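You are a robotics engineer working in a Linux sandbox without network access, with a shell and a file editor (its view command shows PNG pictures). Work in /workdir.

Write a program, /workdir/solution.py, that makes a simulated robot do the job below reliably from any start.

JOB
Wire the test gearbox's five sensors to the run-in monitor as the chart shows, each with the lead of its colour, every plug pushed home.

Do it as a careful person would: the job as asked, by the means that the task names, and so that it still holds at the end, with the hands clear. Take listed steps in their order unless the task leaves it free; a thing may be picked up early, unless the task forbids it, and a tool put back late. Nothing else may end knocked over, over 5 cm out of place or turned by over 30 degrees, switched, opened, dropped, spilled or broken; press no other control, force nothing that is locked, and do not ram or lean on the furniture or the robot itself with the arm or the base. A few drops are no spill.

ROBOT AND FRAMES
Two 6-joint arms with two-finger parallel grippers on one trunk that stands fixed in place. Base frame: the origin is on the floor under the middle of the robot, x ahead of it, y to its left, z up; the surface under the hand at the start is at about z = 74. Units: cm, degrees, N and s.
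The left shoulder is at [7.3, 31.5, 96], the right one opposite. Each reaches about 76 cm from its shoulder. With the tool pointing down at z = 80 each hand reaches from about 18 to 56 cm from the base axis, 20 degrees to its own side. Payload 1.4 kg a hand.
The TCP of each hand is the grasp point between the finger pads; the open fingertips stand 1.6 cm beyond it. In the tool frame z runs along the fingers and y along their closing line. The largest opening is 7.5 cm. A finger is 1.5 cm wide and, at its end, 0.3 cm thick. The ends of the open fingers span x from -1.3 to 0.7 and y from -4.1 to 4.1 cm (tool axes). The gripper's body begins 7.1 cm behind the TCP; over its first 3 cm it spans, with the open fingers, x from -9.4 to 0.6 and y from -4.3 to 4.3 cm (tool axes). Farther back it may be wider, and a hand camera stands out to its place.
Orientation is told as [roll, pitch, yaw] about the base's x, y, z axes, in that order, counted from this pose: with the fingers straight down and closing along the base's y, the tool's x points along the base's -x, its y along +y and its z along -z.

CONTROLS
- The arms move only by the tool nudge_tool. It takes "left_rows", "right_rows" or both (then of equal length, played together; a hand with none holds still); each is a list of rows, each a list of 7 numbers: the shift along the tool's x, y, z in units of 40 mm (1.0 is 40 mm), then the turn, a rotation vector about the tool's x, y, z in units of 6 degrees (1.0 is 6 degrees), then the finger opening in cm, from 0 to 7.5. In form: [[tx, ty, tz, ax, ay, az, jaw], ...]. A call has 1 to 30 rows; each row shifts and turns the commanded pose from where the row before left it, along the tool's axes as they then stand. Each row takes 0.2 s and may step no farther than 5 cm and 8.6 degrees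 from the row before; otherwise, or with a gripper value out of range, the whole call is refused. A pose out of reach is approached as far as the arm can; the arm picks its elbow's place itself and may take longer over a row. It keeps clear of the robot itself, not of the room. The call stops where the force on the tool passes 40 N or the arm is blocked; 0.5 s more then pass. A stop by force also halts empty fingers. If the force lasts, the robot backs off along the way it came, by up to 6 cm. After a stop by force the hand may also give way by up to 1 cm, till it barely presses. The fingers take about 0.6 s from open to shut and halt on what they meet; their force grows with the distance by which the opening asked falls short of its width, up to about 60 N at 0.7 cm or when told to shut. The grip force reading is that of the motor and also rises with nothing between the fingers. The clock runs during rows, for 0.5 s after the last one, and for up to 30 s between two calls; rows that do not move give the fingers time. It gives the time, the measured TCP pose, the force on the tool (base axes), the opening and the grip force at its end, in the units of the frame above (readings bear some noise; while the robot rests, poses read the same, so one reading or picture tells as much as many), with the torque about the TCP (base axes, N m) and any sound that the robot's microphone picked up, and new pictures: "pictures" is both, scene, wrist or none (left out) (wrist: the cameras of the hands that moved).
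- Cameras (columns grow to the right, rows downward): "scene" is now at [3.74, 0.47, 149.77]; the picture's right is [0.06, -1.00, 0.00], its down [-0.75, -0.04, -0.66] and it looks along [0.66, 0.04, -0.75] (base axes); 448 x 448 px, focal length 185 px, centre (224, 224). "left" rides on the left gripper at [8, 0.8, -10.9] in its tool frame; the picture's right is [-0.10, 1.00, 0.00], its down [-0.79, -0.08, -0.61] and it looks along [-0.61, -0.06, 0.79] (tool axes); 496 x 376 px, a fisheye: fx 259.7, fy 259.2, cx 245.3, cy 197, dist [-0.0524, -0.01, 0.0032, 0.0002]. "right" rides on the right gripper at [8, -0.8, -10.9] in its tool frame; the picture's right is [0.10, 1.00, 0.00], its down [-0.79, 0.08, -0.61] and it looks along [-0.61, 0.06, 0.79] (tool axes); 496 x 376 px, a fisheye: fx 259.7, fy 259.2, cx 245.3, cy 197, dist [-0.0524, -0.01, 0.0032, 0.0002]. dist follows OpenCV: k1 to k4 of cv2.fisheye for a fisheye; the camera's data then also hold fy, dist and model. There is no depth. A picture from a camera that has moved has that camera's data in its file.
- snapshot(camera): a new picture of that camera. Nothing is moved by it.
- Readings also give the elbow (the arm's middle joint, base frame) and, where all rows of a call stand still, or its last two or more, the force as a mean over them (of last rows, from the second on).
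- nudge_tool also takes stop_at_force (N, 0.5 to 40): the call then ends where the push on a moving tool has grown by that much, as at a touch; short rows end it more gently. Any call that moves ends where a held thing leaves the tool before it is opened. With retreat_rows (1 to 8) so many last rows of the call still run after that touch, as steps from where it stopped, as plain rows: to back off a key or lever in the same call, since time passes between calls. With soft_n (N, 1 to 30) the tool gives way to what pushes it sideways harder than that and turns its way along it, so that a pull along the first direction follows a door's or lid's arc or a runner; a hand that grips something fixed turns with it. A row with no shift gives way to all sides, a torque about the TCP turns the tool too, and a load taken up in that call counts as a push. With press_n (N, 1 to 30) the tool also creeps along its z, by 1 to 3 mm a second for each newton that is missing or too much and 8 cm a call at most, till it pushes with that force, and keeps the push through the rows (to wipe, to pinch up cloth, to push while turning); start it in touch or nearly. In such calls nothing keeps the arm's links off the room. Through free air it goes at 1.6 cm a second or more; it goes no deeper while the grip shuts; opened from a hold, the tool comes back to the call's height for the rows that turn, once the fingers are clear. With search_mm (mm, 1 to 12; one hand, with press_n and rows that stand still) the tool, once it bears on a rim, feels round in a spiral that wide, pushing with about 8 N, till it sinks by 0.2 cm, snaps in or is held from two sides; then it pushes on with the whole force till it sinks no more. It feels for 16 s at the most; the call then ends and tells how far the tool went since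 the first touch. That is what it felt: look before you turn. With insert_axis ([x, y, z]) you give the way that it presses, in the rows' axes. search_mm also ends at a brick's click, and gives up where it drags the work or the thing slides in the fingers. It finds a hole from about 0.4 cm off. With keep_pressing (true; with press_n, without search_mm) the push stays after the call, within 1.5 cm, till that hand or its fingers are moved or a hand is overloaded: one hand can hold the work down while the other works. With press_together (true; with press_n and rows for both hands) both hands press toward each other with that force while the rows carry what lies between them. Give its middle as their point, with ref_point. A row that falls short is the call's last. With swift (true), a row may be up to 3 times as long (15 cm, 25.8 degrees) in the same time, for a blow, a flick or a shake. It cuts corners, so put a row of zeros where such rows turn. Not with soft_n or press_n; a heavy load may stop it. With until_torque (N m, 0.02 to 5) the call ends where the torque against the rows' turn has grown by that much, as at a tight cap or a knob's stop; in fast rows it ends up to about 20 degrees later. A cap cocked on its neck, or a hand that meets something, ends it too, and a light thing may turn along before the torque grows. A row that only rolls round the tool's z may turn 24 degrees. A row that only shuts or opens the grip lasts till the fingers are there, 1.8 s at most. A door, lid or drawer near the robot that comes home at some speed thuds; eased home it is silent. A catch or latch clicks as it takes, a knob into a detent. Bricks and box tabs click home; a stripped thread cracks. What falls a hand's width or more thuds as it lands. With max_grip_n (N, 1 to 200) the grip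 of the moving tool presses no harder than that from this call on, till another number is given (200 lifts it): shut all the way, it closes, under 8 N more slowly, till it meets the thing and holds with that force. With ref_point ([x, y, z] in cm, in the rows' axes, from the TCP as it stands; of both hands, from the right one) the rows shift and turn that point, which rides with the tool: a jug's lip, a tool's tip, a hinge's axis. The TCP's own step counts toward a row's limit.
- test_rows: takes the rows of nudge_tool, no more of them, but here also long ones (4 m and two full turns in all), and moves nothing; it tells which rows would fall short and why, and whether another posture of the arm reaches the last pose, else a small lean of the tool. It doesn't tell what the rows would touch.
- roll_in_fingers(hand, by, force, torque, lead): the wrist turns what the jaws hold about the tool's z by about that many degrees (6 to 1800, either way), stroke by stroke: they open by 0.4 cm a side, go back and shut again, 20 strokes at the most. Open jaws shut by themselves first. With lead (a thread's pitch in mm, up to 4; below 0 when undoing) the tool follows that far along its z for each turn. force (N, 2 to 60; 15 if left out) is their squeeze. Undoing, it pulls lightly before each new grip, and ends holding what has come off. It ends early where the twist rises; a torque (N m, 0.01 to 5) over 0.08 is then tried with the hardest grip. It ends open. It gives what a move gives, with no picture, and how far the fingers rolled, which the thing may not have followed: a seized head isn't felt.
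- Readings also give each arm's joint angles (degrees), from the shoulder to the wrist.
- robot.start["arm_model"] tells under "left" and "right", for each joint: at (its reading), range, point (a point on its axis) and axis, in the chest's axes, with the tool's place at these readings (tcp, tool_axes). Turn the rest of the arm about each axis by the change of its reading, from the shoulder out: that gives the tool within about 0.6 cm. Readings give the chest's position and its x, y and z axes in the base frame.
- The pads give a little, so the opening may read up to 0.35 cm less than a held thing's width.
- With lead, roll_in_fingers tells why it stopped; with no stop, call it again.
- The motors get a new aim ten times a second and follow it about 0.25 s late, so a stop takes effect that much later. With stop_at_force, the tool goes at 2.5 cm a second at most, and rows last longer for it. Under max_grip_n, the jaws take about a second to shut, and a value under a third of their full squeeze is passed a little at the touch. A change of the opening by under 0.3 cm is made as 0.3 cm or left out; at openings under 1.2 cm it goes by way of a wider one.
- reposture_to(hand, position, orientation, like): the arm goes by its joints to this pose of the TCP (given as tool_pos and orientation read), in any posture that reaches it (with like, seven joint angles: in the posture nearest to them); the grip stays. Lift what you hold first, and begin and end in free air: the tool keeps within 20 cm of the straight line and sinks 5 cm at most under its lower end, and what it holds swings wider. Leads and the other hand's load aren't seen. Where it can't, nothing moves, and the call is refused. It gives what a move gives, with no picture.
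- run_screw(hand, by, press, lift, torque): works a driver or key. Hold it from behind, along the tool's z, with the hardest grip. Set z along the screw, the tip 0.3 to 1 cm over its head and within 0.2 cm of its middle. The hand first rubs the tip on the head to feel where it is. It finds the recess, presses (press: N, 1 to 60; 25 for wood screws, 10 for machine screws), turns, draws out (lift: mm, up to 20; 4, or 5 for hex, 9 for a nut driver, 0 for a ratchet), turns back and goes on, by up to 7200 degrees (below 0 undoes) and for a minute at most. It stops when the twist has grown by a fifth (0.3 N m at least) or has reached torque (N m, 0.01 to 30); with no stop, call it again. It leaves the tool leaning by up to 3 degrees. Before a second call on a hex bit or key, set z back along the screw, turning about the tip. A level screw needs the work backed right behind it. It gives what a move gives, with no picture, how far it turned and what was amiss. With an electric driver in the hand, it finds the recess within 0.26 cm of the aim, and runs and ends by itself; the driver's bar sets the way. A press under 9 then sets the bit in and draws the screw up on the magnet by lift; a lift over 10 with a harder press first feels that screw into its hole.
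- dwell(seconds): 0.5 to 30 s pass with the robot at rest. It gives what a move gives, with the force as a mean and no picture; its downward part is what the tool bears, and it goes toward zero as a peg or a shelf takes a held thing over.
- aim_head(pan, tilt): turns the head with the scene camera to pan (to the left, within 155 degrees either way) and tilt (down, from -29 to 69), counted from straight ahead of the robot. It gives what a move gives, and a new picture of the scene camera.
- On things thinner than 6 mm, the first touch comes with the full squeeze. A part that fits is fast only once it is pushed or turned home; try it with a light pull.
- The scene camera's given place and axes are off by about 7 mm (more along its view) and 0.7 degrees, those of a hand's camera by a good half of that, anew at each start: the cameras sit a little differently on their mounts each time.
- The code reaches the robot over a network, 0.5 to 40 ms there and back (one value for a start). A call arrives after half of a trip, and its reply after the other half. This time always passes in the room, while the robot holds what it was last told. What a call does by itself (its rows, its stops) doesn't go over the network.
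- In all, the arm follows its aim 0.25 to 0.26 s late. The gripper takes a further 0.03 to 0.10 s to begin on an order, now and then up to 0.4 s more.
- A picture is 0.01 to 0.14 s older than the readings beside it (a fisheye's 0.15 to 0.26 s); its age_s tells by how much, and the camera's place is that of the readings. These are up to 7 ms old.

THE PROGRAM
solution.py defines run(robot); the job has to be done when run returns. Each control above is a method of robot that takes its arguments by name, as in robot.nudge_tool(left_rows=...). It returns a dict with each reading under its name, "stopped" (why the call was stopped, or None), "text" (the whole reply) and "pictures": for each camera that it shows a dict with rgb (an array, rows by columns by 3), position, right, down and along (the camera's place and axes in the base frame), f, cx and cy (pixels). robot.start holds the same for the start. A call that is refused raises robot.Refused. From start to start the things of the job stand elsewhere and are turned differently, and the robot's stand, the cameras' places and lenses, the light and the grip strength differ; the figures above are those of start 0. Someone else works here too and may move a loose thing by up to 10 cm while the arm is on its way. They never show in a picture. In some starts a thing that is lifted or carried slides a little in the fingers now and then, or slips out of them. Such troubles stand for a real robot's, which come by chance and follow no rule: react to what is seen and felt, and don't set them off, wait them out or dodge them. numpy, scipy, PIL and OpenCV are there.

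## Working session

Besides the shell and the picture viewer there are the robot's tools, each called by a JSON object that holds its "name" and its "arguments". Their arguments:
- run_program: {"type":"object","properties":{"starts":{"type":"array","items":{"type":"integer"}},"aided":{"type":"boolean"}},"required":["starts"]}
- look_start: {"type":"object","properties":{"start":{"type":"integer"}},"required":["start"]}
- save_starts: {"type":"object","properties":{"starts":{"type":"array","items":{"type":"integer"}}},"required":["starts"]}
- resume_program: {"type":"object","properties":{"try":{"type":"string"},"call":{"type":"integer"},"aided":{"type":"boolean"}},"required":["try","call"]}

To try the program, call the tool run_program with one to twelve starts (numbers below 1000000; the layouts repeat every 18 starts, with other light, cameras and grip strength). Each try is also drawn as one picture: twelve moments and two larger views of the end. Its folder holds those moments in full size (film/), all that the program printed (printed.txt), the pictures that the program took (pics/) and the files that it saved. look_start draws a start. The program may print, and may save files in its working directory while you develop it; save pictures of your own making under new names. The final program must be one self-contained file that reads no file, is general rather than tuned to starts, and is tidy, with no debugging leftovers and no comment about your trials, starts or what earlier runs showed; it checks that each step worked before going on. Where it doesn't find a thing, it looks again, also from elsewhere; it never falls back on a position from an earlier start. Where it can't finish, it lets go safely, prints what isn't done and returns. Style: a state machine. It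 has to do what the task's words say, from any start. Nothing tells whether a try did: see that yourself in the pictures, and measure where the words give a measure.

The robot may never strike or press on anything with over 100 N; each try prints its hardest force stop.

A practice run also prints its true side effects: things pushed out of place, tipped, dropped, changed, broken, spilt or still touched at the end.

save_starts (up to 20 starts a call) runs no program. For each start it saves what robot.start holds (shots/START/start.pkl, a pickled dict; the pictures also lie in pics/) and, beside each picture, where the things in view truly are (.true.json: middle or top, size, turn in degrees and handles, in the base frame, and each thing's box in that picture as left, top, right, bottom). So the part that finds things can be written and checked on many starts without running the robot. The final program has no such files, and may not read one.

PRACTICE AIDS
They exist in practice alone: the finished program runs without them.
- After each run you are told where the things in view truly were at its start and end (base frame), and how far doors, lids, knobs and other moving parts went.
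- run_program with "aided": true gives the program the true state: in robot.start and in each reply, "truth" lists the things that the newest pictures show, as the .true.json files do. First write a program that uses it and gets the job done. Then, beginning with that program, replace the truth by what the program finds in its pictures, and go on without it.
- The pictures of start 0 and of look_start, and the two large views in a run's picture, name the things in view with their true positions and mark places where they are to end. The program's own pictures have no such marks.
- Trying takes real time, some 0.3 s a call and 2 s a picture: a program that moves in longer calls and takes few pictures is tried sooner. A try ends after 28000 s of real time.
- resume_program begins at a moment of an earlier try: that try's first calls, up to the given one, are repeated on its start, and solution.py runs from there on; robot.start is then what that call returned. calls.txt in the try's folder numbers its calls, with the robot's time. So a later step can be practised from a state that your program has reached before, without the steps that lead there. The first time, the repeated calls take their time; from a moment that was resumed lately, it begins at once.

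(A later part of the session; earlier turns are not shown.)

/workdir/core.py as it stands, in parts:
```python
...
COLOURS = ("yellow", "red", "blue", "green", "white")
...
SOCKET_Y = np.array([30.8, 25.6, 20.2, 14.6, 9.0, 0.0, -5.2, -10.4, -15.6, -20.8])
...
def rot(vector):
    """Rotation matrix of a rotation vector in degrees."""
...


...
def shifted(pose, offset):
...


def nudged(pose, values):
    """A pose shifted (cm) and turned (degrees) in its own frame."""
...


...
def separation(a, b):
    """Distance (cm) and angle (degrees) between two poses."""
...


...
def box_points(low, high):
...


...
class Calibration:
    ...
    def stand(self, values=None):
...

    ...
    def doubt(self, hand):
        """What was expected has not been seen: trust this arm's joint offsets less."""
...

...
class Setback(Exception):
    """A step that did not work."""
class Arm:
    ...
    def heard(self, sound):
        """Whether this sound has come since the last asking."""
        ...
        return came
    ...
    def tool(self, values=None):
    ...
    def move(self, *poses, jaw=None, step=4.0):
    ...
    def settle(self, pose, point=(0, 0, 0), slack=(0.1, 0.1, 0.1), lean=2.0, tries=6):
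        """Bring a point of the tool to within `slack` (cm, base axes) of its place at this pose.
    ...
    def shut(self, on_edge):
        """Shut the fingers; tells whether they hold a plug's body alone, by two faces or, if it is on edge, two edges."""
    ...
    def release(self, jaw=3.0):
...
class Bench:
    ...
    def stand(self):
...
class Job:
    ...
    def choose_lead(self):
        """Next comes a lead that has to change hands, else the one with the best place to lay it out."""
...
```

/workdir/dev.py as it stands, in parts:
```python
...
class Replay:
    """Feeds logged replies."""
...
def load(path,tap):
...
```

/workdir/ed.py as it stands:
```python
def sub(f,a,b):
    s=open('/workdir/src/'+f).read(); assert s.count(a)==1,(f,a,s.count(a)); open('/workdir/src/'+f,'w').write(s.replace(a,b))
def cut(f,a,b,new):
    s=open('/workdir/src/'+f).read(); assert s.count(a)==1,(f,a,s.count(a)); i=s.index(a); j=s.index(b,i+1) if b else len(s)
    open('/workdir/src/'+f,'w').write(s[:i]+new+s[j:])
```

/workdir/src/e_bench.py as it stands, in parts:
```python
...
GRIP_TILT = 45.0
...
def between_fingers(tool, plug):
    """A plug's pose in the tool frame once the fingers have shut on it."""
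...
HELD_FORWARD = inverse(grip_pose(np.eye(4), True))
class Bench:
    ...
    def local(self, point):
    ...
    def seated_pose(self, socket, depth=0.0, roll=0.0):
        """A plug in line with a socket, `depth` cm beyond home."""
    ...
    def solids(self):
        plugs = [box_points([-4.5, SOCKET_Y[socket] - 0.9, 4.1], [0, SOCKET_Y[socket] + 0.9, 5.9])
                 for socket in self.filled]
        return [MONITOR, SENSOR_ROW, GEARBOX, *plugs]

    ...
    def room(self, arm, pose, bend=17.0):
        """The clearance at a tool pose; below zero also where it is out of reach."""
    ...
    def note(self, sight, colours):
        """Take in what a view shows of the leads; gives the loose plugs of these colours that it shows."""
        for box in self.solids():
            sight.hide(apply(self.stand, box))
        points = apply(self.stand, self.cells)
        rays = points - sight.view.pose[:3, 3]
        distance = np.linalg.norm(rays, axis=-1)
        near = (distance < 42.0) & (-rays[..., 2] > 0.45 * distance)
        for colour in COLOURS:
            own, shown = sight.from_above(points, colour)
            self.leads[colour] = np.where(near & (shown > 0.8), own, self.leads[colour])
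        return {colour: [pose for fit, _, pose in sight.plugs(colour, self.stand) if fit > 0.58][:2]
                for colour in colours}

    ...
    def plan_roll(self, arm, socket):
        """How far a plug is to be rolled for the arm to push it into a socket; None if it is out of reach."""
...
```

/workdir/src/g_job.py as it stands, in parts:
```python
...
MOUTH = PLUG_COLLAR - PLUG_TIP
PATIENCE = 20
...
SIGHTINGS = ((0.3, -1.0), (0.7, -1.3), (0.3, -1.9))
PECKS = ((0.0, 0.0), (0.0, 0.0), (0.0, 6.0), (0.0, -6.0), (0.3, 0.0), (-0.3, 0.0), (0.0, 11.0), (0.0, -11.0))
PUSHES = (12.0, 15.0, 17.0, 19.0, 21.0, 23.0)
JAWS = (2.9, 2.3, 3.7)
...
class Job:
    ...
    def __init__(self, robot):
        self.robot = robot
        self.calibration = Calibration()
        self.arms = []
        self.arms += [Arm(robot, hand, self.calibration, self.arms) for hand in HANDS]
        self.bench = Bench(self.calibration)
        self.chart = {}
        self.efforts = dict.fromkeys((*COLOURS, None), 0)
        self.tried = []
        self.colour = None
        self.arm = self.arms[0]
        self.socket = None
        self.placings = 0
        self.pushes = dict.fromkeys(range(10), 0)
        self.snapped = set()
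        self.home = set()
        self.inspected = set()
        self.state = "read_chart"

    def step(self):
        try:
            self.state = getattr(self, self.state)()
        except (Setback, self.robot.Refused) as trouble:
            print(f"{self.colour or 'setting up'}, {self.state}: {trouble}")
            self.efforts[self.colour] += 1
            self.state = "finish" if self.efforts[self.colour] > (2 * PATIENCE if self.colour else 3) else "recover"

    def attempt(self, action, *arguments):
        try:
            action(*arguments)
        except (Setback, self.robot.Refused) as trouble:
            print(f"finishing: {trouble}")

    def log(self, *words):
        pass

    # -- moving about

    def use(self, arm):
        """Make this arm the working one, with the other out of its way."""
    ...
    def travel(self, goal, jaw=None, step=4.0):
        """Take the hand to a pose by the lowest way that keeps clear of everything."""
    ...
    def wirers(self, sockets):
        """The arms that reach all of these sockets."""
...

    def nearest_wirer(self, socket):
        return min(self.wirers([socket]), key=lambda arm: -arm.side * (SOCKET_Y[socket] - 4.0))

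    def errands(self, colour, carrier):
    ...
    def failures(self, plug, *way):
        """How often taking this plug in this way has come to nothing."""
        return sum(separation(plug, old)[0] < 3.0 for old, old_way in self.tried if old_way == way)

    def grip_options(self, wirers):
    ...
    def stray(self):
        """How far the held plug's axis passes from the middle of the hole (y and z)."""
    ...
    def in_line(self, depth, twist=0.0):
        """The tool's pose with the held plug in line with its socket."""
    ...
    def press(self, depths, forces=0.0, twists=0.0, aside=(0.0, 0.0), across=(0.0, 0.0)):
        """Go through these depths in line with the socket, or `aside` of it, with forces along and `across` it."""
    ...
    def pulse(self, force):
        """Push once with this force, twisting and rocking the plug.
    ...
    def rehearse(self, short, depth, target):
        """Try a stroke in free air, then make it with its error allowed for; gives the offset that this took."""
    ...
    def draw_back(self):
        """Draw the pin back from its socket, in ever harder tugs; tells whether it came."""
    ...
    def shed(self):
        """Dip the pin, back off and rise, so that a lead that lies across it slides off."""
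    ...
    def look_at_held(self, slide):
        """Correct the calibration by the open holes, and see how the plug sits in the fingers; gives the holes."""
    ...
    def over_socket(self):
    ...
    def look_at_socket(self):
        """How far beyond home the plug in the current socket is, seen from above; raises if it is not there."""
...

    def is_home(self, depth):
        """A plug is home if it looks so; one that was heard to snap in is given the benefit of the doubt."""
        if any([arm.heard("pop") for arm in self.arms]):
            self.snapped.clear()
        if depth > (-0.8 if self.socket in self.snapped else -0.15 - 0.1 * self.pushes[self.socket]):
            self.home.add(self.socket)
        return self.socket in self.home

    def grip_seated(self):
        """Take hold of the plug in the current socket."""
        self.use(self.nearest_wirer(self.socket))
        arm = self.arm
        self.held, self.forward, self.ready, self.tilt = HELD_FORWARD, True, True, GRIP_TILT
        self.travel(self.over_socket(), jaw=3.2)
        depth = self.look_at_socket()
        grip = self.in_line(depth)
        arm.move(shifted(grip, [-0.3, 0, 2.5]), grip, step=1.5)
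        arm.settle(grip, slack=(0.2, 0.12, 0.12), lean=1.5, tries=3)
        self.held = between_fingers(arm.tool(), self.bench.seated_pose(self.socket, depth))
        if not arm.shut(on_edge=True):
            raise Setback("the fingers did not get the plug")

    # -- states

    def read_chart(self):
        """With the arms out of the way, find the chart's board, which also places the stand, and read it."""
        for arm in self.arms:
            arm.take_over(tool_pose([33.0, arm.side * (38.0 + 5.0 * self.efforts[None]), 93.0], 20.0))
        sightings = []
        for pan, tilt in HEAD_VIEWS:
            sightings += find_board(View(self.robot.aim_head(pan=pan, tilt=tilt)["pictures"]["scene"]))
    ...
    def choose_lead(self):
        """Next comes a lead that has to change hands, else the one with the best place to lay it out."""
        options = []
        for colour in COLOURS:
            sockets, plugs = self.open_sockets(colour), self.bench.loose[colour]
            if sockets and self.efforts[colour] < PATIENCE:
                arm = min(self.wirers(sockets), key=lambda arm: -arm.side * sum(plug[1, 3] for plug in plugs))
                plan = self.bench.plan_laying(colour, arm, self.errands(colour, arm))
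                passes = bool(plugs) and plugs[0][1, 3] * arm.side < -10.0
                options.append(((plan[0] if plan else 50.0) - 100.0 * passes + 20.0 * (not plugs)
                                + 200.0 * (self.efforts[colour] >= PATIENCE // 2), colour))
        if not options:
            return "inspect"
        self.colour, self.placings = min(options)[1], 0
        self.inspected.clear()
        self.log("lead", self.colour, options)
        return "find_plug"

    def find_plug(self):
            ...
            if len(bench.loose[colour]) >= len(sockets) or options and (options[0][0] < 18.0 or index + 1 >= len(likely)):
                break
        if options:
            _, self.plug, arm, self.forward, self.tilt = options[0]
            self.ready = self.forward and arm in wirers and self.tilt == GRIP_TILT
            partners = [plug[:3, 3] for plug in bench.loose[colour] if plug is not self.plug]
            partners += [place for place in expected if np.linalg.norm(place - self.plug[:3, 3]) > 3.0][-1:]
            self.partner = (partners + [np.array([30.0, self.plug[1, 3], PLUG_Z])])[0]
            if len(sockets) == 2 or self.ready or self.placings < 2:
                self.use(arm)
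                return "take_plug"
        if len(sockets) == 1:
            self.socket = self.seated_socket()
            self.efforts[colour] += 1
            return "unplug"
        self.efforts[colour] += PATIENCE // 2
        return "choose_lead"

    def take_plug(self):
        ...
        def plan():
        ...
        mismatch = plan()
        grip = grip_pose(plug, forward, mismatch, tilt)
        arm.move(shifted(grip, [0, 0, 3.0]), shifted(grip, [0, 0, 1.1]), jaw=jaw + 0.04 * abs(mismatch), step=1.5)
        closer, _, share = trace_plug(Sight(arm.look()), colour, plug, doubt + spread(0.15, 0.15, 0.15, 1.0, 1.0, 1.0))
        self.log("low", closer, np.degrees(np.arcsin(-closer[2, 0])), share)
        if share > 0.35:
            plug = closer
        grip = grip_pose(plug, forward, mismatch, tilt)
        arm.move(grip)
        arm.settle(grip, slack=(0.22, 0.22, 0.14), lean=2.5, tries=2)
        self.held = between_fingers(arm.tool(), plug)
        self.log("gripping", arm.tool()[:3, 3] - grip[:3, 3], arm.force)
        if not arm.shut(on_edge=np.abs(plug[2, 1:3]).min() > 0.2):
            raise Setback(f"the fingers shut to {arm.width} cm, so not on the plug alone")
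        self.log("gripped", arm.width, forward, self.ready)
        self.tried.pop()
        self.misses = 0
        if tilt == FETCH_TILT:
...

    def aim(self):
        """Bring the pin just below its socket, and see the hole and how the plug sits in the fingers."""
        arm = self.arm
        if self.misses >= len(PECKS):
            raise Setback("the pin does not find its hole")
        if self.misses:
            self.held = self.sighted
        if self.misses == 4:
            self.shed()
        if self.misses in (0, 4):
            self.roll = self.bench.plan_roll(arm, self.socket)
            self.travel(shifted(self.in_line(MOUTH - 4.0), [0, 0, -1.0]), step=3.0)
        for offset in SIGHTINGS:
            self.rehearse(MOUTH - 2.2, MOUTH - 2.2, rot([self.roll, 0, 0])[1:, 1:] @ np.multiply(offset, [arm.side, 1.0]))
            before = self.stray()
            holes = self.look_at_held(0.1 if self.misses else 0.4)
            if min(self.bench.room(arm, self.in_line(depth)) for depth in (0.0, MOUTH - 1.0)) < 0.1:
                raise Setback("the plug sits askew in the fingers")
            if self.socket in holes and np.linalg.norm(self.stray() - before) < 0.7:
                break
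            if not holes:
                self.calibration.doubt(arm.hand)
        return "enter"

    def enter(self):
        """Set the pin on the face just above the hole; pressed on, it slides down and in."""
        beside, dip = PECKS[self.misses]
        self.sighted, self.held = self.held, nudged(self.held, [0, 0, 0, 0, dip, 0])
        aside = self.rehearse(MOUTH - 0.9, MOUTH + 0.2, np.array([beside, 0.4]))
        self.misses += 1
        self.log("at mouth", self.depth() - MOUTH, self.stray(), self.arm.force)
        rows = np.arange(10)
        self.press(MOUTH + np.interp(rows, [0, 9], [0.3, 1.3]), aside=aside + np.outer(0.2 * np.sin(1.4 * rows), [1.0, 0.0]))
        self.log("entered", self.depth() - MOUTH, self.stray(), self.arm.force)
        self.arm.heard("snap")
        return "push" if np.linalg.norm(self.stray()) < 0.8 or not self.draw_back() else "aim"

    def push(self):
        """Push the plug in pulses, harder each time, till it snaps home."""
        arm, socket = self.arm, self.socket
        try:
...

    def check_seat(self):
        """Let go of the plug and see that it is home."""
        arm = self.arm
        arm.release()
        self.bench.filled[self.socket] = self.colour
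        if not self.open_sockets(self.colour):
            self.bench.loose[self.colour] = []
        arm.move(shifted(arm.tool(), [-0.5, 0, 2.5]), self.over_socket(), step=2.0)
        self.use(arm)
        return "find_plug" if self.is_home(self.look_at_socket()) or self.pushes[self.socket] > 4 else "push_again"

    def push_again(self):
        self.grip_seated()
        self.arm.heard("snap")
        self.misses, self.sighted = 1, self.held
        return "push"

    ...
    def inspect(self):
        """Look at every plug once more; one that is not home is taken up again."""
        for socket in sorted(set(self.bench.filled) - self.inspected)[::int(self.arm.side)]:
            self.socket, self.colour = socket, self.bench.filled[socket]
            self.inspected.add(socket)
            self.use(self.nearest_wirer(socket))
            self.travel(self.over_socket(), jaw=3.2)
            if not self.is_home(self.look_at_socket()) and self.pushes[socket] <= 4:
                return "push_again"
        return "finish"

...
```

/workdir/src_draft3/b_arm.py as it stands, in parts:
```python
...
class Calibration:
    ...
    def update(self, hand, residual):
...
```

```bash
cd /workdir && awk '$1>=54 && $1<=200' runs/039_start5/dev.txt | grep -E "lead|hover|gripped|spot|hung|laid|set down|placing|seat|!!|survey" | cut -c1-150; echo ; awk '$1>=300 && $1<=365' runs/039_start5/dev.txt | grep -E "lead|hover|gripped|spot|hung|laid|set down|placing|seat|!!|survey" | cut -c1-150
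```

```text
56 survey -9.00 -42.00 {yellow:[<38.7,-29.9,74.75,-176>,<38.2,-25.2,74.75,-177>] blue:[<45.6,-48.9,74.75,-169>,<44.6,-44.2,74.75,-169>]}
57 lead yellow [[-99.07,yellow],[0.68,red],[1.17,blue],[1.67,green],[0.70,white]]
60 survey -9.58 -26.20 {yellow:[<38.7,-24.8,74.75,-175>,<39.1,-29.5,74.75,-175>]}
63 hover <39.2,-29.5,74.75,-175> 0.72 0.00 False 45.00 right
68 gripped 1.38 False False
68 spot <38.5,-19.7,74.75,-83> None 0.84
70 hung 0.07  T [43.7, -24.9, 82.4]/-71/22 [32.7, -24.6, 134.8]/-169/36
71 over spot
72 laid  T [38.5, -16.5, 74.7]/-195/90 [30.0, -3.6, 107.8]/-132/79
75 set down  T [38.6, -16.5, 74.7]/-227/89 [33.8, 19.4, 75.0]/-163/76
78 survey -10.00 -16.00 {yellow:[<40.4,-15.9,74.75,-139>]}
82 survey -11.00 19.66 {yellow:[<36.5,19.6,74.75,-154>]}
85 hover <37.6,20.4,74.75,-151> 0.56 0.00 False 45.00 left
90 gripped 1.92 False False
90 spot <38.7,-7.7,74.75,-83> None 0.07
92 hung 0.43  T [35.3, -5.8, 84.7]/-185/19 [35.0, 5.5, 134.3]/-252/22
93 over spot
94 laid  T [37.5, -3.6, 74.7]/-156/90 [29.2, 17.2, 108.1]/-226/63
97 set down  T [37.5, -3.7, 74.7]/-216/89 [35.2, 47.1, 75.0]/-239/76
100 survey -10.00 -4.00 {yellow:[<39.3,-2.9,74.75,-130>]}
103 hover <39.2,-2.3,74.75,-130> 0.68 0.00 False 45.00 left
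108 gripped 1.40 False False
108 spot <38.5,-19.7,74.75,-83> None 0.06
110 hung 0.35  T [32.3, 44.2, 134.3]/-242/36 [33.8, 56.4, 85.8]/-237/24
112 over spot
113 laid  T [29.8, 6.9, 108.4]/52/77 [38.3, -15.1, 74.7]/40/90
116 set down  T [37.9, 36.3, 75.0]/48/90 [37.7, -14.3, 75.0]/43/90
120 survey -10.00 -16.00 {yellow:[<39.6,-13.3,74.75,-136>]}
124 hover <40.3,-13.1,74.75,-137> 0.64 -24.00 False 45.00 left
129 gripped 1.40 False False
129 spot <38.7,-7.7,74.75,-83> None 0.09
131 hung 0.28  T [33.7, 45.1, 86.5]/-53/20 [31.8, 34.0, 134.8]/-84/29
132 over spot
133 laid  T [38.1, 2.9, 75.0]/-154/90 [29.1, 17.3, 108.4]/-119/71
136 set down  T [37.8, 3.4, 75.0]/-157/87 [36.2, 50.1, 75.1]/-114/73
139 survey -10.00 -4.00 {yellow:[<40.5,3.8,74.75,-153>]}
142 hover <40.8,3.9,74.75,-153> 0.59 0.00 False 45.00 left
147 gripped 1.38 False False
147 spot <38.5,-19.7,74.75,-83> None 0.06
149 hung 0.07  T [32.9, 44.3, 134.5]/-242/35 [36.6, 51.6, 85.5]/-228/34
151 over spot
152 laid  T [30.0, 6.5, 108.0]/53/77 [40.0, -16.8, 75.0]/67/90
155 set down  T [37.6, 35.3, 75.1]/47/90 [38.6, -15.6, 74.7]/48/90
159 survey -10.00 -16.00 {yellow:[<40.2,-14.8,74.75,-133>]}
163 survey -11.00 37.98 {yellow:[<37.7,33.7,74.75,45>]}
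166 hover <38.0,34.0,74.75,48> 0.62 0.00 True 45.00 left
171 gripped 1.94 True True
171 spot <38.7,-7.7,74.75,-83> 0 0.93
173 hung 0.18  T [42.3, -0.2, 145.5]/11/161 [39.2, -9.6, 85.6]/-191/41
174 over spot
175 laid  T [39.1, 11.5, 116.9]/-3/112 [35.8, 1.6, 74.7]/-94/90
191 seat 0 [2,1,3] 0.16 0.74 1.00  T [48.0, 27.8, 79.0]/-1/89 [36.0, 1.9, 75.0]/-30/76
194 survey -9.98 -4.02 {}
197 survey -10.00 -12.00 {}
200 survey -10.00 4.00 {}

308 seat 6 [5,4,3,8,9] -0.11 0.92 1.00  T [38.3, 35.0, 74.7]/43/87 [48.0, -8.2, 79.0]/-180/91
311 survey -6.99 45.99 {red:[<40.9,32.9,74.75,131>]}
314 hover <41.0,32.7,74.75,130> 0.75 0.00 False 45.00 left
319 gripped 1.40 False False
319 placing <37.0,42.4,74.75,110>
323 set down  T [33.8, 41.1, 75.2]/-136/99 [48.0, -8.2, 79.0]/-180/91
326 survey -11.00 46.00 {red:[<37.1,39.5,74.75,148>]}
329 hover <37.3,39.4,74.75,150> 0.67 0.00 False 45.00 left
334 gripped 1.38 False False
334 placing <39.5,40.4,74.75,104>
338 set down  T [35.6, 40.6, 75.2]/-138/99 [48.0, -8.2, 79.0]/-180/91
341 survey -10.00 44.00 {red:[<38.6,38.8,74.75,137>]}
345 seat 6 [5,4,3,8,9] -0.12 0.92 1.00  T [35.6, 40.6, 75.2]/-138/99 [48.0, -8.2, 79.0]/-180/91
348 spot <35.9,-21.6,74.75,-90> 1 1.92
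350 hung 0.46  T [37.2, 12.8, 84.6]/52/30 [40.1, 2.0, 145.1]/-137/157
351 over spot
352 laid  T [31.8, -17.4, 75.3]/81/100 [37.6, 3.4, 115.9]/-134/107
```

```bash
cd /workdir && cp -r src src_draft4 && cat > /tmp/p.py <<'E'
from ed import *
g='src/g_job.py'
sub(g,'''PECKS = ((0.0, 0.0), (0.0, 0.0), (0.0, 6.0), (0.0, -6.0), (0.3, 0.0), (-0.3, 0.0), (0.0, 11.0), (0.0, -11.0))
''','''PECKS = ((0.0, 0.0), (0.0, -7.0), (0.0, 6.0), (0.3, 0.0), (-0.3, 0.0))
''')
sub(g,'''        self.pushes = dict.fromkeys(range(10), 0)
''','''        self.pecks = dict.fromkeys(range(10), 0)
        self.pushes = dict.fromkeys(range(10), 0)
''')
sub(g,'''            self.state = "finish" if self.efforts[self.colour] > (2 * PATIENCE if self.colour else 3) else "recover"
''','''            self.state = "finish" if self.efforts[self.colour] > (2 * PATIENCE if self.colour else 3) else "recover"
        self.listen()

    def listen(self):
        """A plug snaps as it goes home; a pop that was not meant may have been any plug coming loose."""
        if any([arm.heard("pop") for arm in self.arms]):
            self.pushes.update(dict.fromkeys(self.snapped, 3))
            self.snapped.clear()
            self.inspected.clear()
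        if any([arm.heard("snap") for arm in self.arms]):
            self.snapped.add(self.socket)
''')
sub(g,'''    def nearest_wirer(self, socket):
        return min(self.wirers([socket]), key=lambda arm: -arm.side * (SOCKET_Y[socket] - 4.0))
''','''    def nearest_wirer(self, *sockets):
        return min(self.wirers(sockets), key=lambda arm: -arm.side * (SOCKET_Y[sockets[0]] - 4.0))
''')
sub(g,'''        """How often taking this plug in this way has come to nothing."""
        return sum(separation(plug, old)[0] < 3.0 for old, old_way in self.tried if old_way == way)
''','''        """How often taking this plug, in this way or in any, has come to nothing."""
        return sum(separation(plug, old)[0] < 3.0 for old, old_way in self.tried if way in ((), old_way))

    def threat(self, colour):
        """How surely this lead, once wired, would hang over a loose plug of another."""
        places = [self.bench.local(plug[:3, 3]) for other in COLOURS if other != colour and self.efforts[other] < PATIENCE // 2
                  for plug in self.bench.loose[other]]
        return max([0.0] + [np.exp(-((y - SOCKET_Y[socket]) / 8.0) ** 2) for _, y, _ in places for socket in self.chart[colour]])
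''')
sub(g,'''                options.append(((plan[0] if plan else 50.0) - 100.0 * passes + 20.0 * (not plugs)
                                + 200.0 * (self.efforts[colour] >= PATIENCE // 2), colour))
''','''                options.append(((plan[0] if plan else 50.0) + 20.0 * (not plugs) - 100.0 * passes + 250.0 * self.threat(colour)
                                + 500.0 * (self.efforts[colour] >= PATIENCE // 2), colour))
''')
sub(g,'''"""Next comes a lead that has to change hands, else the one with the best place to lay it out."""''',
'''"""Of the leads that will cover no other, first one that has to change hands, then the easiest to lay out."""''')
sub(g,'''            if len(sockets) == 2 or self.ready or self.placings < 2:
''','''            if len(sockets) == 2 or self.failures(self.plug) < 3 and (self.ready or self.placings < 2):
''')
sub(g,'''        arm.move(grip)
        arm.settle(grip, slack=(0.22''','''        arm.move(grip, step=0.4)
        arm.settle(grip, slack=(0.22''')
cut(g,'''    def is_home(self, depth):''','''    # -- states''','''    def is_home(self, depth):
        """A plug is home if it has snapped in and looks home, or if it looks so closely and is pushed no farther."""
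        self.listen()
        if depth > -0.8 if self.socket in self.snapped else self.pushes[self.socket] >= 3 and depth > -0.3:
            self.home.add(self.socket)
        return self.socket in self.home

    def grip_seated(self, arm):
        """Take hold of the plug in the current socket."""
        self.use(arm)
        self.inspected.discard(self.socket)
        self.held, self.forward, self.ready, self.tilt = HELD_FORWARD, True, True, GRIP_TILT
        self.travel(self.over_socket(), jaw=3.2)
        depth = self.look_at_socket()
        grip = self.in_line(depth)
        arm.move(shifted(grip, [-0.3, 0, 2.5]), grip, step=1.5)
        arm.settle(grip, slack=(0.2, 0.12, 0.12), lean=1.5, tries=3)
        for jaw in (2.3, 1.8, 1.35):
            arm.release(jaw)
        self.held = between_fingers(arm.tool(), self.bench.seated_pose(self.socket, depth))
        if not arm.shut(on_edge=True):
            raise Setback("the fingers did not get the plug")

''')
cut(g,'''    def aim(self):''','''    def check_seat(self):''','''    def aim(self):
        """Bring the pin just below its socket, and see the hole and how the plug sits in the fingers."""
        arm = self.arm
        if self.misses >= 4:
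            raise Setback("the pin does not find its hole")
        if self.misses:
            self.held = self.sighted
        if self.misses == 2:
            self.shed()
        if self.misses in (0, 2):
            self.roll = self.bench.plan_roll(arm, self.socket)
            self.travel(shifted(self.in_line(MOUTH - 4.0), [0, 0, -1.0]), step=3.0)
        self.hidden = False
        for offset in SIGHTINGS:
            self.rehearse(MOUTH - 2.2, MOUTH - 2.2, rot([self.roll, 0, 0])[1:, 1:] @ np.multiply(offset, [arm.side, 1.0]))
            before = self.stray()
            holes = self.look_at_held(0.1 if self.misses else 0.4)
            self.hidden |= self.socket not in holes
            if min(self.bench.room(arm, self.in_line(depth)) for depth in (0.0, MOUTH - 1.0)) < -0.5:
                raise Setback("the plug sits askew in the fingers")
            if self.socket in holes and np.linalg.norm(self.stray() - before) < 0.7:
                break
            if not holes:
                self.calibration.doubt(arm.hand)
        return "enter"

    def enter(self):
        """Set the pin on the face just above the hole; pressed on, it slides down and in.

        A pin that has hidden its hole may stand higher than it seems, and is pushed only if it sinks in at once.
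        """
        beside, dip = PECKS[self.pecks[self.socket] % len(PECKS) if self.misses else 0]
        self.pecks[self.socket] += bool(self.misses)
        self.sighted, self.held = self.held, nudged(self.held, [0, 0, 0, 0, dip, 0])
        aside = self.rehearse(MOUTH - 0.9, MOUTH + 0.2, np.array([beside, 0.4]))
        self.log("at mouth", self.depth() - MOUTH, self.stray(), self.arm.force)
        rows = np.arange(10)
        self.press(MOUTH + np.interp(rows, [0, 9], [0.3, 1.3]), aside=aside + np.outer(0.2 * np.sin(1.4 * rows), [1.0, 0.0]))
        self.log("entered", self.depth() - MOUTH, self.stray(), self.arm.force)
        likely = (0.15 if self.hidden else -1.0) < self.depth() - MOUTH < 1.15 and np.linalg.norm(self.stray()) < 0.8
        self.misses += 2 if self.hidden and not likely else 1
        return "push" if likely or not self.draw_back() else "aim"

    def push(self):
        """Push the plug in pulses, harder each time, till it snaps home."""
        arm, socket = self.arm, self.socket
        try:
            for force in PUSHES:
                self.pulse(force)
                if "snap" in arm.sounds:
                    break
                missed = self.depth() < MOUTH + 0.06 * force - 0.2 or np.linalg.norm(self.stray()) > 1.0
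                if missed and self.draw_back():
                    return "aim"
            self.press(min(self.depth(), 0.0), [4.0, 9.0, 12.0, 12.0, 8.0, 3.0, 1.0, 0.0])
        except Setback as trouble:
            print(f"{self.colour}, push: {trouble}")
        self.listen()
        self.pushes[socket] += 1
        astray = self.depth() < MOUTH + 1.0 or np.linalg.norm(self.stray()) > 1.0
        stuck = self.pushes[socket] % 2 == 0 and self.depth() < -0.3
        if socket not in self.snapped and (astray or stuck) and arm.holding and self.draw_back():
            self.bench.filled.pop(socket, None)
            self.use(arm)
            self.misses = max(2, self.misses)
            return "aim"
        return "check_seat"

''')
sub(g,'''        self.grip_seated()
        self.arm.heard("snap")
        self.misses, self.sighted = 1, self.held
''','''        self.grip_seated(self.nearest_wirer(self.socket))
        self.misses, self.sighted = 1, self.held
''')
sub(g,'''        self.grip_seated()
        if not self.draw_back():''','''        self.grip_seated(self.nearest_wirer(self.socket, *self.chart[self.colour]))
        if not self.draw_back():''')
sub(g,'''self.pushes[self.socket] > 4 else "push_again"''','''self.pushes[self.socket] > 5 else "push_again"''')
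sub(g,'''and self.pushes[socket] <= 4:''','''and self.pushes[socket] <= 5:''')
e='src/e_bench.py'
sub(e,'''        plugs = [box_points([-4.5, SOCKET_Y[socket] - 0.9, 4.1], [0, SOCKET_Y[socket] + 0.9, 5.9])
                 for socket in self.filled]
''','''        plugs = [box_points(low, high) + [0, SOCKET_Y[socket], 0] for socket in self.filled
                 for low, high in (([-4.5, -0.9, 4.1], [0, 0.9, 5.9]), ([-7.0, -0.4, 3.5], [-4.5, 0.4, 5.3]))]
''')
sub(e,'if fit > 0.58]','if fit > 0.53]')
E
PYTHONPATH=. python /tmp/p.py && ./build.sh && python -c "import core" && grep -n "heard\|sounds" src/g_job.py
```

```text
Traceback (most recent call last):
  File "/tmp/p.py", line 3, in <module>
    sub(g,'''PECKS = ((0.0, 0.0), (0.0, 0.0), (0.0, 6.0), (0.0, -6.0), (0.3, 0.0), (-0.3, 0.0), (0.0, 11.0), (0.0, -11.0))
    ~~~^^^^^^^^^^^^^^^^^^^^^^^^^^^^^^^^^^^^^^^^^^^^^^^^^^^^^^^^^^^^^^^^^^^^^^^^^^^^^^^^^^^^^^^^^^^^^^^^^^^^^^^^^^^^^^^^^^^
  File "/workdir/ed.py", line 2, in sub
    s=open('/workdir/src/'+f).read(); assert s.count(a)==1,(f,a,s.count(a)); open('/workdir/src/'+f,'w').write(s.replace(a,b))
      ~~~~^^^^^^^^^^^^^^^^^^^
FileNotFoundError: [Errno 2] No such file or directory: '/workdir/src/src/g_job.py'
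```

```bash
cd /workdir && sed -i "s#g='src/g_job.py'#g='g_job.py'#; s#e='src/e_bench.py'#e='e_bench.py'#" /tmp/p.py && PYTHONPATH=. python /tmp/p.py && ./build.sh && python -c "import core" && grep -n "heard\|sounds" src/g_job.py; cat solution.py
```

```text
50:        if any([arm.heard("pop") for arm in self.arms]):
54:        if any([arm.heard("snap") for arm in self.arms]):
237:        self.log("pushed", force, self.depth(), self.stray(), self.arm.force, self.arm.sounds)
262:                self.arm.heard("pop")
604:                if "snap" in arm.sounds:
import sys; sys.path[:0]=['/workdir','/workdir/exp']
from drive import drive
def run(robot): drive(robot,limit=1200)
```

```bash
cd /workdir && cat > /tmp/p.py <<'E'
from ed import *
g='g_job.py'
sub(g,'''                self.arm.heard("pop")
''','''                self.arm.sounds = ""
''')
sub(g,'/ 8.0) ** 2) for _, y, _ in','/ 8.0) ** 4) for _, y, _ in')
E
PYTHONPATH=. python /tmp/p.py && ./build.sh && cat > /tmp/t.py <<'E'
import sys; sys.path[:0]=['/workdir']
from core import *
from dev import *
import glob
for run in ('039_start1','039_start3','039_start4','039_start7'):
    ck=sorted(glob.glob(f'/workdir/runs/{run}/ck/*choose_lead.pkl'))[0]
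    r=Replay('/workdir/runs/'+run,int(os.path.basename(ck)[:4])); job=load(ck,r)
    print(run,job.bench.stand[:3,3],{c:round(job.threat(c),2) for c in COLOURS})
    job.held=HELD_FORWARD
    for arm in job.arms:
        o=[]
        for s in range(10):
            job.socket=s; job.bench.filled={k:'red' for k in range(10) if k!=s}
            job.roll=job.bench.plan_roll(arm,s)
            o.append('-' if job.roll is None else '%d:%.1f'%(job.roll,min(job.bench.room(arm, job.in_line(d)) for d in (0.0, MOUTH - 1.0))))
        print(arm.hand,*o)
E
python /tmp/t.py
```

```text
039_start1 [48.49 -2.14 74.  ] {'yellow': np.float64(1.0), 'red': np.float64(0.8), 'blue': np.float64(0.03), 'green': np.float64(0.0), 'white': np.float64(0.37)}
left 0:1.6 0:1.6 0:1.6 0:1.6 0:1.6 0:1.4 0:1.4 0:1.4 -20:0.7 -30:0.5
right - 30:0.6 10:1.6 0:1.6 0:1.6 0:1.4 0:1.4 0:1.4 0:1.4 0:1.4
039_start3 [49.42 -8.28 74.  ] {'yellow': np.float64(0.17), 'red': np.float64(0.0), 'blue': np.float64(0.07), 'green': np.float64(0.0), 'white': np.float64(0.86)}
left 0:1.6 0:1.6 0:1.6 0:1.6 0:1.6 0:1.4 0:1.4 -20:0.7 -30:0.5 -
right 30:0.5 10:1.4 0:1.6 0:1.6 0:1.6 0:1.4 0:1.4 0:1.4 0:1.4 0:1.4
039_start4 [49.01  3.52 74.  ] {'yellow': np.float64(0.7), 'red': np.float64(0.02), 'blue': np.float64(0.0), 'green': np.float64(0.0), 'white': np.float64(0.44)}
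left 0:1.6 0:1.6 0:1.6 0:1.6 0:1.6 0:1.4 0:1.4 0:1.4 0:1.4 -20:0.7
right - - 30:0.7 10:1.6 0:1.6 0:1.4 0:1.4 0:1.4 0:1.4 0:1.4
039_start7 [48.05 -2.96 74.  ] {'yellow': np.float64(0.8), 'red': np.float64(0.04), 'blue': np.float64(0.01), 'green': np.float64(0.0), 'white': np.float64(0.59)}
left 0:1.6 0:1.6 0:1.6 0:1.6 0:1.6 0:1.4 0:1.4 0:1.4 -20:0.7 -30:0.5
right - 30:0.6 10:1.6 0:1.6 0:1.6 0:1.4 0:1.4 0:1.4 0:1.4 0:1.4
```

```bash
cd /workdir && sed -i 's#/ 8.0) \*\* 4) for _, y, _ in#/ 5.5) ** 4) for _, y, _ in#' src/g_job.py && ./build.sh && cat > /tmp/t.py <<'E'
import sys; sys.path[:0]=['/workdir']
from core import *
from dev import *
import glob
for run in sorted(glob.glob('/workdir/runs/039_start*')):
    ck=sorted(glob.glob(f'{run}/ck/*choose_lead.pkl'))[0]
    r=Replay(run,int(os.path.basename(ck)[:4])); job=load(ck,r)
    print(run[-8:],job.bench.stand[:2,3],' '.join(f"{c[0]} {job.threat(c):.2f} {[int(job.bench.local(p[:3,3])[1]) for p in job.bench.loose[c]]}" for c in COLOURS))
E
python /tmp/t.py
```

```text
9_start1 [48.49 -2.14] y 1.00 [-33, -28] r 0.36 [51, 47] b 0.00 [-48, -44] g 0.00 [35, 31] w 0.01 [56, 51]
_start10 [48.72  0.91] y 1.00 [-29, -24] r 0.18 [49, 54] b 0.00 [-45, -41] g 0.00 [31, 37] w 0.76 [58]
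_start11 [47.94 -2.  ] y 0.87 [-35, -30] r 0.00 [49, 53] b 0.00 [-42, -47] g 0.00 [38, 34] w 0.00 [59, 56]
_start12 [48.96 -3.06] y 1.00 [-34, -31] r 1.00 [48, 53] b 0.16 [-41, -37] g 0.00 [31, 26] w 0.00 []
_start13 [48.82 -3.15] y 0.03 [-36, -31] r 0.00 [49, 54] b 0.00 [-49, -44] g 0.00 [42, 38] w 0.00 [56, 61]
9_start2 [47.48 -2.97] y 1.00 [-22, -17] r 0.69 [50, 54] b 0.97 [-37, -41] g 0.00 [34, 29] w 0.99 [55, 59]
9_start3 [49.42 -8.28] y 0.00 [-25, -30] r 0.00 [51, 47] b 0.00 [-39, -44] g 0.00 [40, 44] w 0.51 [59, 55]
9_start4 [49.01  3.52] y 0.20 [-28, -32] r 0.00 [47, 52] b 0.00 [-44, -49] g 0.00 [41, 36] w 0.03 [56, 61]
9_start5 [48.75 -3.85] y 1.00 [-26, -21] r 0.96 [52, 47] b 0.25 [-45, -40] g 0.00 [32, 28] w 1.00 [58, 62]
9_start7 [48.05 -2.96] y 0.36 [-32, -27] r 0.00 [49, 53] b 0.00 [-41, -45] g 0.00 [41, 36] w 0.09 [45, 49]
9_start8 [49.14 -3.18] y 0.03 [-27, -23] r 0.00 [48, 53] b 0.01 [-40, -36] g 0.00 [43, 38] w 0.94 [53, 57]
9_start9 [49.14 -3.2 ] y 0.99 [-27, -30] r 0.07 [46, 50] b 0.00 [-45, -40] g 0.00 [32, 37] w 0.09 [55, 59]
```

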